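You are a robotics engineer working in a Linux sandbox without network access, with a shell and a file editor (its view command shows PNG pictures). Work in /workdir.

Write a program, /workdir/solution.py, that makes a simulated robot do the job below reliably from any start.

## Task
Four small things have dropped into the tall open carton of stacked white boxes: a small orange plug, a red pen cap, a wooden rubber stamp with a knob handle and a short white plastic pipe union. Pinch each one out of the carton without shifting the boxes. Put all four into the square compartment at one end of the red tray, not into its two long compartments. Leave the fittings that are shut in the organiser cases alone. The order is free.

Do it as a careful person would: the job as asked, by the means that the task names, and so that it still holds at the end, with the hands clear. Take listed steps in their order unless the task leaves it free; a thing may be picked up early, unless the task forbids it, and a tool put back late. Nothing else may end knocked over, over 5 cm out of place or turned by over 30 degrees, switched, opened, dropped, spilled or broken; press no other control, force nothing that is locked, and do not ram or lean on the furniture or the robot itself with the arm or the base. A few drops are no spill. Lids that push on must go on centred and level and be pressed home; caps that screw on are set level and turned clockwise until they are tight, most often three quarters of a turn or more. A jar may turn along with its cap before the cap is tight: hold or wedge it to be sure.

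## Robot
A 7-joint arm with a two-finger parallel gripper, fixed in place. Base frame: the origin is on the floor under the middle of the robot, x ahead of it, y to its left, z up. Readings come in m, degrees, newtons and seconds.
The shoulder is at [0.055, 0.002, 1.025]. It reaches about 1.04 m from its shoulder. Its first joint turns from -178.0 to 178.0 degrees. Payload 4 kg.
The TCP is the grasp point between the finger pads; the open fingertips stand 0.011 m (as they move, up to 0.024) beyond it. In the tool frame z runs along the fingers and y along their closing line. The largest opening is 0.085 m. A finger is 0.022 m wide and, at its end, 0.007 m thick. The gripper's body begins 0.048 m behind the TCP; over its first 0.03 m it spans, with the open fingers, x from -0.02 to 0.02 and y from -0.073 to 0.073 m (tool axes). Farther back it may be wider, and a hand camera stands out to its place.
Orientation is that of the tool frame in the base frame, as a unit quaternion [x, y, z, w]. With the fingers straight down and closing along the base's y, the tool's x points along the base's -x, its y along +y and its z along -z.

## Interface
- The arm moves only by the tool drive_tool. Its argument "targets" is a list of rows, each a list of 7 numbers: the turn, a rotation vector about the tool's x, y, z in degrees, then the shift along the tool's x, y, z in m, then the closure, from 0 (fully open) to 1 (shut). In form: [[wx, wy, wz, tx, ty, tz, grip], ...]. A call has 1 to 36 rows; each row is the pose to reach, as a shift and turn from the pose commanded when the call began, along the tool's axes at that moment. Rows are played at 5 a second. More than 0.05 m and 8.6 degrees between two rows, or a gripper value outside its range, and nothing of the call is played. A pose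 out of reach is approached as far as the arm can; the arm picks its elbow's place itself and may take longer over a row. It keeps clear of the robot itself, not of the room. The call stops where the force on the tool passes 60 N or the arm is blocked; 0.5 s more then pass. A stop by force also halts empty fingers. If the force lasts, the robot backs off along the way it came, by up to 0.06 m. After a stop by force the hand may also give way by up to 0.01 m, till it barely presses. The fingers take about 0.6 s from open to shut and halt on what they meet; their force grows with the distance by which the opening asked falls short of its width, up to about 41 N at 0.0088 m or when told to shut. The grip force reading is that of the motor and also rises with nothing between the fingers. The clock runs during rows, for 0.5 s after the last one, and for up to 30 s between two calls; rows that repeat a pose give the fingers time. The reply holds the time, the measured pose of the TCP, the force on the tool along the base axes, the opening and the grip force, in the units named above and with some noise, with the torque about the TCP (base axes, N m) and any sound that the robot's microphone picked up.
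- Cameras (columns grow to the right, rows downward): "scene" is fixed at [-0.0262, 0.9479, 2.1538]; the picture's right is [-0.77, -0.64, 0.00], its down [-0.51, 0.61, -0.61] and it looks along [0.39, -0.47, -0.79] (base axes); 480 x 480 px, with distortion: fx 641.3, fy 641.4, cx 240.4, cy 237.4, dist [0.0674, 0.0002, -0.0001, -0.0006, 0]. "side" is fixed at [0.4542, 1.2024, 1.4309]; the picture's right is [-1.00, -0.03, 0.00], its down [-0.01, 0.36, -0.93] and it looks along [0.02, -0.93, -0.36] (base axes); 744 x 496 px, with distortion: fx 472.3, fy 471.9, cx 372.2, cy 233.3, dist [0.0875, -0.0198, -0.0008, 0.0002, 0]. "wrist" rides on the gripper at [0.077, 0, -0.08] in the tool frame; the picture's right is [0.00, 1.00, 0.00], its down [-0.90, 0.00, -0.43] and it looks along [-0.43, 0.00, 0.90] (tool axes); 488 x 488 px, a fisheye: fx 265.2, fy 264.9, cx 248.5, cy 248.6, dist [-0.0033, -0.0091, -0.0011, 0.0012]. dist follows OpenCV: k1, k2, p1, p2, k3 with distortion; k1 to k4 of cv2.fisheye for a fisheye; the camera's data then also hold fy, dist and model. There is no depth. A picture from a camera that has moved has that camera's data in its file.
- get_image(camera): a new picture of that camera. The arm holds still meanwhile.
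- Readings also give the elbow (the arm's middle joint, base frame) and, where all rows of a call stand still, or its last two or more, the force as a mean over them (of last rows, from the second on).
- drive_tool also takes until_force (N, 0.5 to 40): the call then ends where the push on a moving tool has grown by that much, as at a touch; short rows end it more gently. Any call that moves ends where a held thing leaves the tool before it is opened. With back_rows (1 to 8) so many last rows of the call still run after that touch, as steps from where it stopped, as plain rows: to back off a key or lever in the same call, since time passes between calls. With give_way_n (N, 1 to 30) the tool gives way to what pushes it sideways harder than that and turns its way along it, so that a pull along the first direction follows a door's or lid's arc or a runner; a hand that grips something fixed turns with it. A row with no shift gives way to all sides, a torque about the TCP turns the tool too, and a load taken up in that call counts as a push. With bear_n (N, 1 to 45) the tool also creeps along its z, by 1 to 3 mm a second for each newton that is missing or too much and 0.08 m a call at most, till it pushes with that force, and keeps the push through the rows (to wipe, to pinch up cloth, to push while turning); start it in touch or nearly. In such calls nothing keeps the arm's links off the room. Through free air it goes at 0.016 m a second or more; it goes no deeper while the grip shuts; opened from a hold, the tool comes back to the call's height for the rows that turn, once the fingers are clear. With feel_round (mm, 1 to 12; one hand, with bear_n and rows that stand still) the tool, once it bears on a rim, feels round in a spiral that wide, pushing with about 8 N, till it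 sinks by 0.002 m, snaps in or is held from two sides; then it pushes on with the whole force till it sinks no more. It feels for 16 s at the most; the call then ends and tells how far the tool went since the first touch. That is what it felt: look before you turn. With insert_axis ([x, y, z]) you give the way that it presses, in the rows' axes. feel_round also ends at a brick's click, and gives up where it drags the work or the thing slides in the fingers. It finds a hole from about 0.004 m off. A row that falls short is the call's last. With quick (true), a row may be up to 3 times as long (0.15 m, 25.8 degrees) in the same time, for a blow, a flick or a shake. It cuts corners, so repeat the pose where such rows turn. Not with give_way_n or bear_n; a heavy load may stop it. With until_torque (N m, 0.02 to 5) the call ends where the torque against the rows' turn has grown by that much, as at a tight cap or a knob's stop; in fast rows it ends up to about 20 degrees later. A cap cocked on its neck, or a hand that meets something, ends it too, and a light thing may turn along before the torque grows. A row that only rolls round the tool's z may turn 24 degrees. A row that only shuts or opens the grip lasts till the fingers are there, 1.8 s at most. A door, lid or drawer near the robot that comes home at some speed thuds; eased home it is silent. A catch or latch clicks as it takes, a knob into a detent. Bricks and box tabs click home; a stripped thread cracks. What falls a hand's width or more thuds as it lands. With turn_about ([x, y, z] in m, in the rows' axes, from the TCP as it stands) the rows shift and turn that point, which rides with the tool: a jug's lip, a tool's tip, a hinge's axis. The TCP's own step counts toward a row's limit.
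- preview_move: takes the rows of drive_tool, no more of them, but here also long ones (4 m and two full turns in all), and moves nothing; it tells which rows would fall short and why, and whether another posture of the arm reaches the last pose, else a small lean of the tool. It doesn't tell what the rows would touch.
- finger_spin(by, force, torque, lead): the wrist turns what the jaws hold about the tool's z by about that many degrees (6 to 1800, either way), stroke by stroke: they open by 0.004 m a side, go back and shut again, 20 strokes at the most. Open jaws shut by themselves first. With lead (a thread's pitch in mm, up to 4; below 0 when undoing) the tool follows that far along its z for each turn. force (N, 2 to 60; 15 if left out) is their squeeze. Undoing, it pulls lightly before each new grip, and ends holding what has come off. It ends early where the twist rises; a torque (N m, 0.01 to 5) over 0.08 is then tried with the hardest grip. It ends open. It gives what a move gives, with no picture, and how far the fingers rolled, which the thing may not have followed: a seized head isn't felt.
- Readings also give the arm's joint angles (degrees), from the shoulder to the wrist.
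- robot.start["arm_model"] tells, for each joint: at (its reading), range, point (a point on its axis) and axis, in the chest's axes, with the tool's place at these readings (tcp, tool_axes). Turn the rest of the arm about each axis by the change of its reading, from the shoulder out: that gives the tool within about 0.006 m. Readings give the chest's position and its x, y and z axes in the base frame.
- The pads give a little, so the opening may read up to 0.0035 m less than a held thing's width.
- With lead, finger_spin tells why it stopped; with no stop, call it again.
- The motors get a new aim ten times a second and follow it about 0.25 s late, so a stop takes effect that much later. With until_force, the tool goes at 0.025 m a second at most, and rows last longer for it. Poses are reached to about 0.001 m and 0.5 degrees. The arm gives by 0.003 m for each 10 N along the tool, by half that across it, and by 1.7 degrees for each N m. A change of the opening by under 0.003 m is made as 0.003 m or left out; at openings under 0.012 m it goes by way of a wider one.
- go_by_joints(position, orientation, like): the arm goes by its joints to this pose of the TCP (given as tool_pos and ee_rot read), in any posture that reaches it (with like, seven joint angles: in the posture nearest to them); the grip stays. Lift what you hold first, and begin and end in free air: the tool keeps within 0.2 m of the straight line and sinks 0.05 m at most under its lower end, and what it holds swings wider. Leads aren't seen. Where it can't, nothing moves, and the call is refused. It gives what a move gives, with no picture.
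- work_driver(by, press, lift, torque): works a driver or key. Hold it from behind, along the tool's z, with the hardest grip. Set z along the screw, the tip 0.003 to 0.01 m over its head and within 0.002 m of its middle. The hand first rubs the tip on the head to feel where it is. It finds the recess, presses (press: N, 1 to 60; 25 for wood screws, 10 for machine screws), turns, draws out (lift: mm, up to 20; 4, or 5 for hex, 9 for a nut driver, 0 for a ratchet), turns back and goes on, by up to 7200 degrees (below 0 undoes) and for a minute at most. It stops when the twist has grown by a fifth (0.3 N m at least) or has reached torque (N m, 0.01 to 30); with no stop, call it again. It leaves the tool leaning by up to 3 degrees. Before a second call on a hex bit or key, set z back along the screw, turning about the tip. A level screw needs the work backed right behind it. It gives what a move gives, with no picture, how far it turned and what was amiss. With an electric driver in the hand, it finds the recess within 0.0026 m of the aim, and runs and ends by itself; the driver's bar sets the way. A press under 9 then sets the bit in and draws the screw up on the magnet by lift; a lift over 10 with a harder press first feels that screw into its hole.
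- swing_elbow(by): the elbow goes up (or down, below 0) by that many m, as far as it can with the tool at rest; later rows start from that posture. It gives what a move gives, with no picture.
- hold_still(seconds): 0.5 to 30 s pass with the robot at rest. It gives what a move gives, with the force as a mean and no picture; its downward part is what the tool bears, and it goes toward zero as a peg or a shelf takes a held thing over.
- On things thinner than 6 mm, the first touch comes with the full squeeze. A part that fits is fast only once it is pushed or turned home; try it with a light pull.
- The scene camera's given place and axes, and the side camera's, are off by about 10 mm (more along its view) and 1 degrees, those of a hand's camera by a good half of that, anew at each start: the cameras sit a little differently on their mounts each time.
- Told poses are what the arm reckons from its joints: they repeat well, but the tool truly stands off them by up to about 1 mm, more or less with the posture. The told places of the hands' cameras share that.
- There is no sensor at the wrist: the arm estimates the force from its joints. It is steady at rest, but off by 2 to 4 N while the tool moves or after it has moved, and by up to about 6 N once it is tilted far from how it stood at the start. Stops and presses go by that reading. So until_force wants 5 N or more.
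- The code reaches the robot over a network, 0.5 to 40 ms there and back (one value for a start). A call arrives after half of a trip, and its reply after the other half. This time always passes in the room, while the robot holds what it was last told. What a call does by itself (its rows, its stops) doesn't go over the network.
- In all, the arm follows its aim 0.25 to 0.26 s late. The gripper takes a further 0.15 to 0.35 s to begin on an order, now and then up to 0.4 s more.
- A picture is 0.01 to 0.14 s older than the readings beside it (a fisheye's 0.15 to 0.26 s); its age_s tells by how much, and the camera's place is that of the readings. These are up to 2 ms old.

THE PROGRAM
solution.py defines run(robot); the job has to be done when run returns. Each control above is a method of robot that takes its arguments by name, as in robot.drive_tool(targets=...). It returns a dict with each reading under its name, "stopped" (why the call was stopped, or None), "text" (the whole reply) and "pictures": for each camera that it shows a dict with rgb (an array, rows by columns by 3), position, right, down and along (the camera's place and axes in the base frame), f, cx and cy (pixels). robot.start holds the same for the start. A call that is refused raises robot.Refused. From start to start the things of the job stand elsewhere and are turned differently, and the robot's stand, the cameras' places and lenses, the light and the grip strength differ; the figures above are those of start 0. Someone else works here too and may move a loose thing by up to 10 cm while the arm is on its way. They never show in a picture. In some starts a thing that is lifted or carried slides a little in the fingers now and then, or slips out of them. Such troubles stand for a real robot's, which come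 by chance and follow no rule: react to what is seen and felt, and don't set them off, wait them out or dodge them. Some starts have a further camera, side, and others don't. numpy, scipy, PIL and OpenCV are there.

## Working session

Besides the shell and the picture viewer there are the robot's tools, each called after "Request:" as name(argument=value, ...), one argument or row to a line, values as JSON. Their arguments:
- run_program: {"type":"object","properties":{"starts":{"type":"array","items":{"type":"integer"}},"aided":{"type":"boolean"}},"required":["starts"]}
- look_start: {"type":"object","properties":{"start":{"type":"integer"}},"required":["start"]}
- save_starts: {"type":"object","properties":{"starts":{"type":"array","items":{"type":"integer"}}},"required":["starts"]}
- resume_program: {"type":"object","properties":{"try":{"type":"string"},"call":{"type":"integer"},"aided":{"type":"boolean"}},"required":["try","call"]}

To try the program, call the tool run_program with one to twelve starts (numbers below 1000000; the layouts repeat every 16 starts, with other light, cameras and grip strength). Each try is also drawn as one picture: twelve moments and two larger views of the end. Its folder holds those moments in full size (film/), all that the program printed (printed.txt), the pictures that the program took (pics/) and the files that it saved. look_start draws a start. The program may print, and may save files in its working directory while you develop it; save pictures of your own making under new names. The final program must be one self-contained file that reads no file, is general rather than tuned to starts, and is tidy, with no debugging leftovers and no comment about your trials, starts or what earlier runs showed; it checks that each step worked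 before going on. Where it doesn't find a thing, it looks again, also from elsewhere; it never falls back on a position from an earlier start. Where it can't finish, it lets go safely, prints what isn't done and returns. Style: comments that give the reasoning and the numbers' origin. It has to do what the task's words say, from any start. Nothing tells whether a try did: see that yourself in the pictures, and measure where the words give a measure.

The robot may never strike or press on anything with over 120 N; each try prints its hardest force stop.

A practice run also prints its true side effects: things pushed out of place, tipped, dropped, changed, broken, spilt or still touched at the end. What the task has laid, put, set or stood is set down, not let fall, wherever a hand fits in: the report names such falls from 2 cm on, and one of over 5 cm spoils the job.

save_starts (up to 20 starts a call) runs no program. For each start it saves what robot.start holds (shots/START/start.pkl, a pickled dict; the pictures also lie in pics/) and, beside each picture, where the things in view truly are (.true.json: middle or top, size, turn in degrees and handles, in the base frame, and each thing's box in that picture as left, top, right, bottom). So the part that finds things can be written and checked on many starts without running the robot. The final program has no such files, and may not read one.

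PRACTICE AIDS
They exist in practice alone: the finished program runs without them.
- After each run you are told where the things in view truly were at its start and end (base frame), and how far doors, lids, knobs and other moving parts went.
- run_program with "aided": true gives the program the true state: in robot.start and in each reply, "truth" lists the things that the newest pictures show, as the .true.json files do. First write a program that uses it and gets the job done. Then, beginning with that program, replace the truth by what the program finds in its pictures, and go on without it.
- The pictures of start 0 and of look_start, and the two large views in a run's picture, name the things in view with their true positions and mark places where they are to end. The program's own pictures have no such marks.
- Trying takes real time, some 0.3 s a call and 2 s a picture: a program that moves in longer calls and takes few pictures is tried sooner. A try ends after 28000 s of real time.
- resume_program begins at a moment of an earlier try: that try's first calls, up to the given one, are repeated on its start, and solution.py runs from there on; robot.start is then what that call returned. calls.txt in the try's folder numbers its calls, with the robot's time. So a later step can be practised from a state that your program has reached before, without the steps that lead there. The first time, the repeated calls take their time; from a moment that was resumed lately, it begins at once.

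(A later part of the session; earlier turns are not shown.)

View /workdir/runs/031_start9046/film.png

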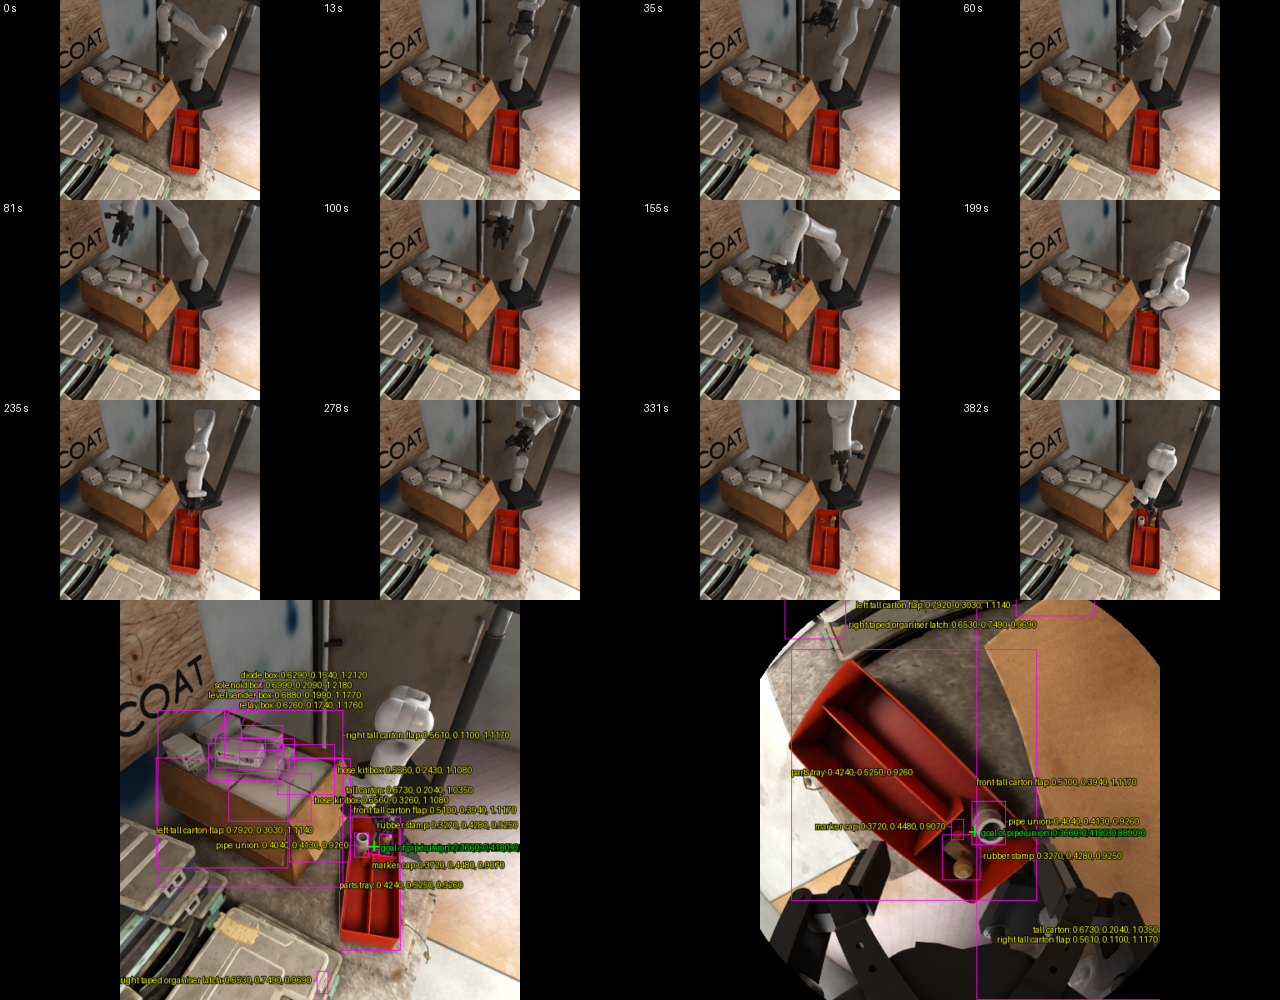

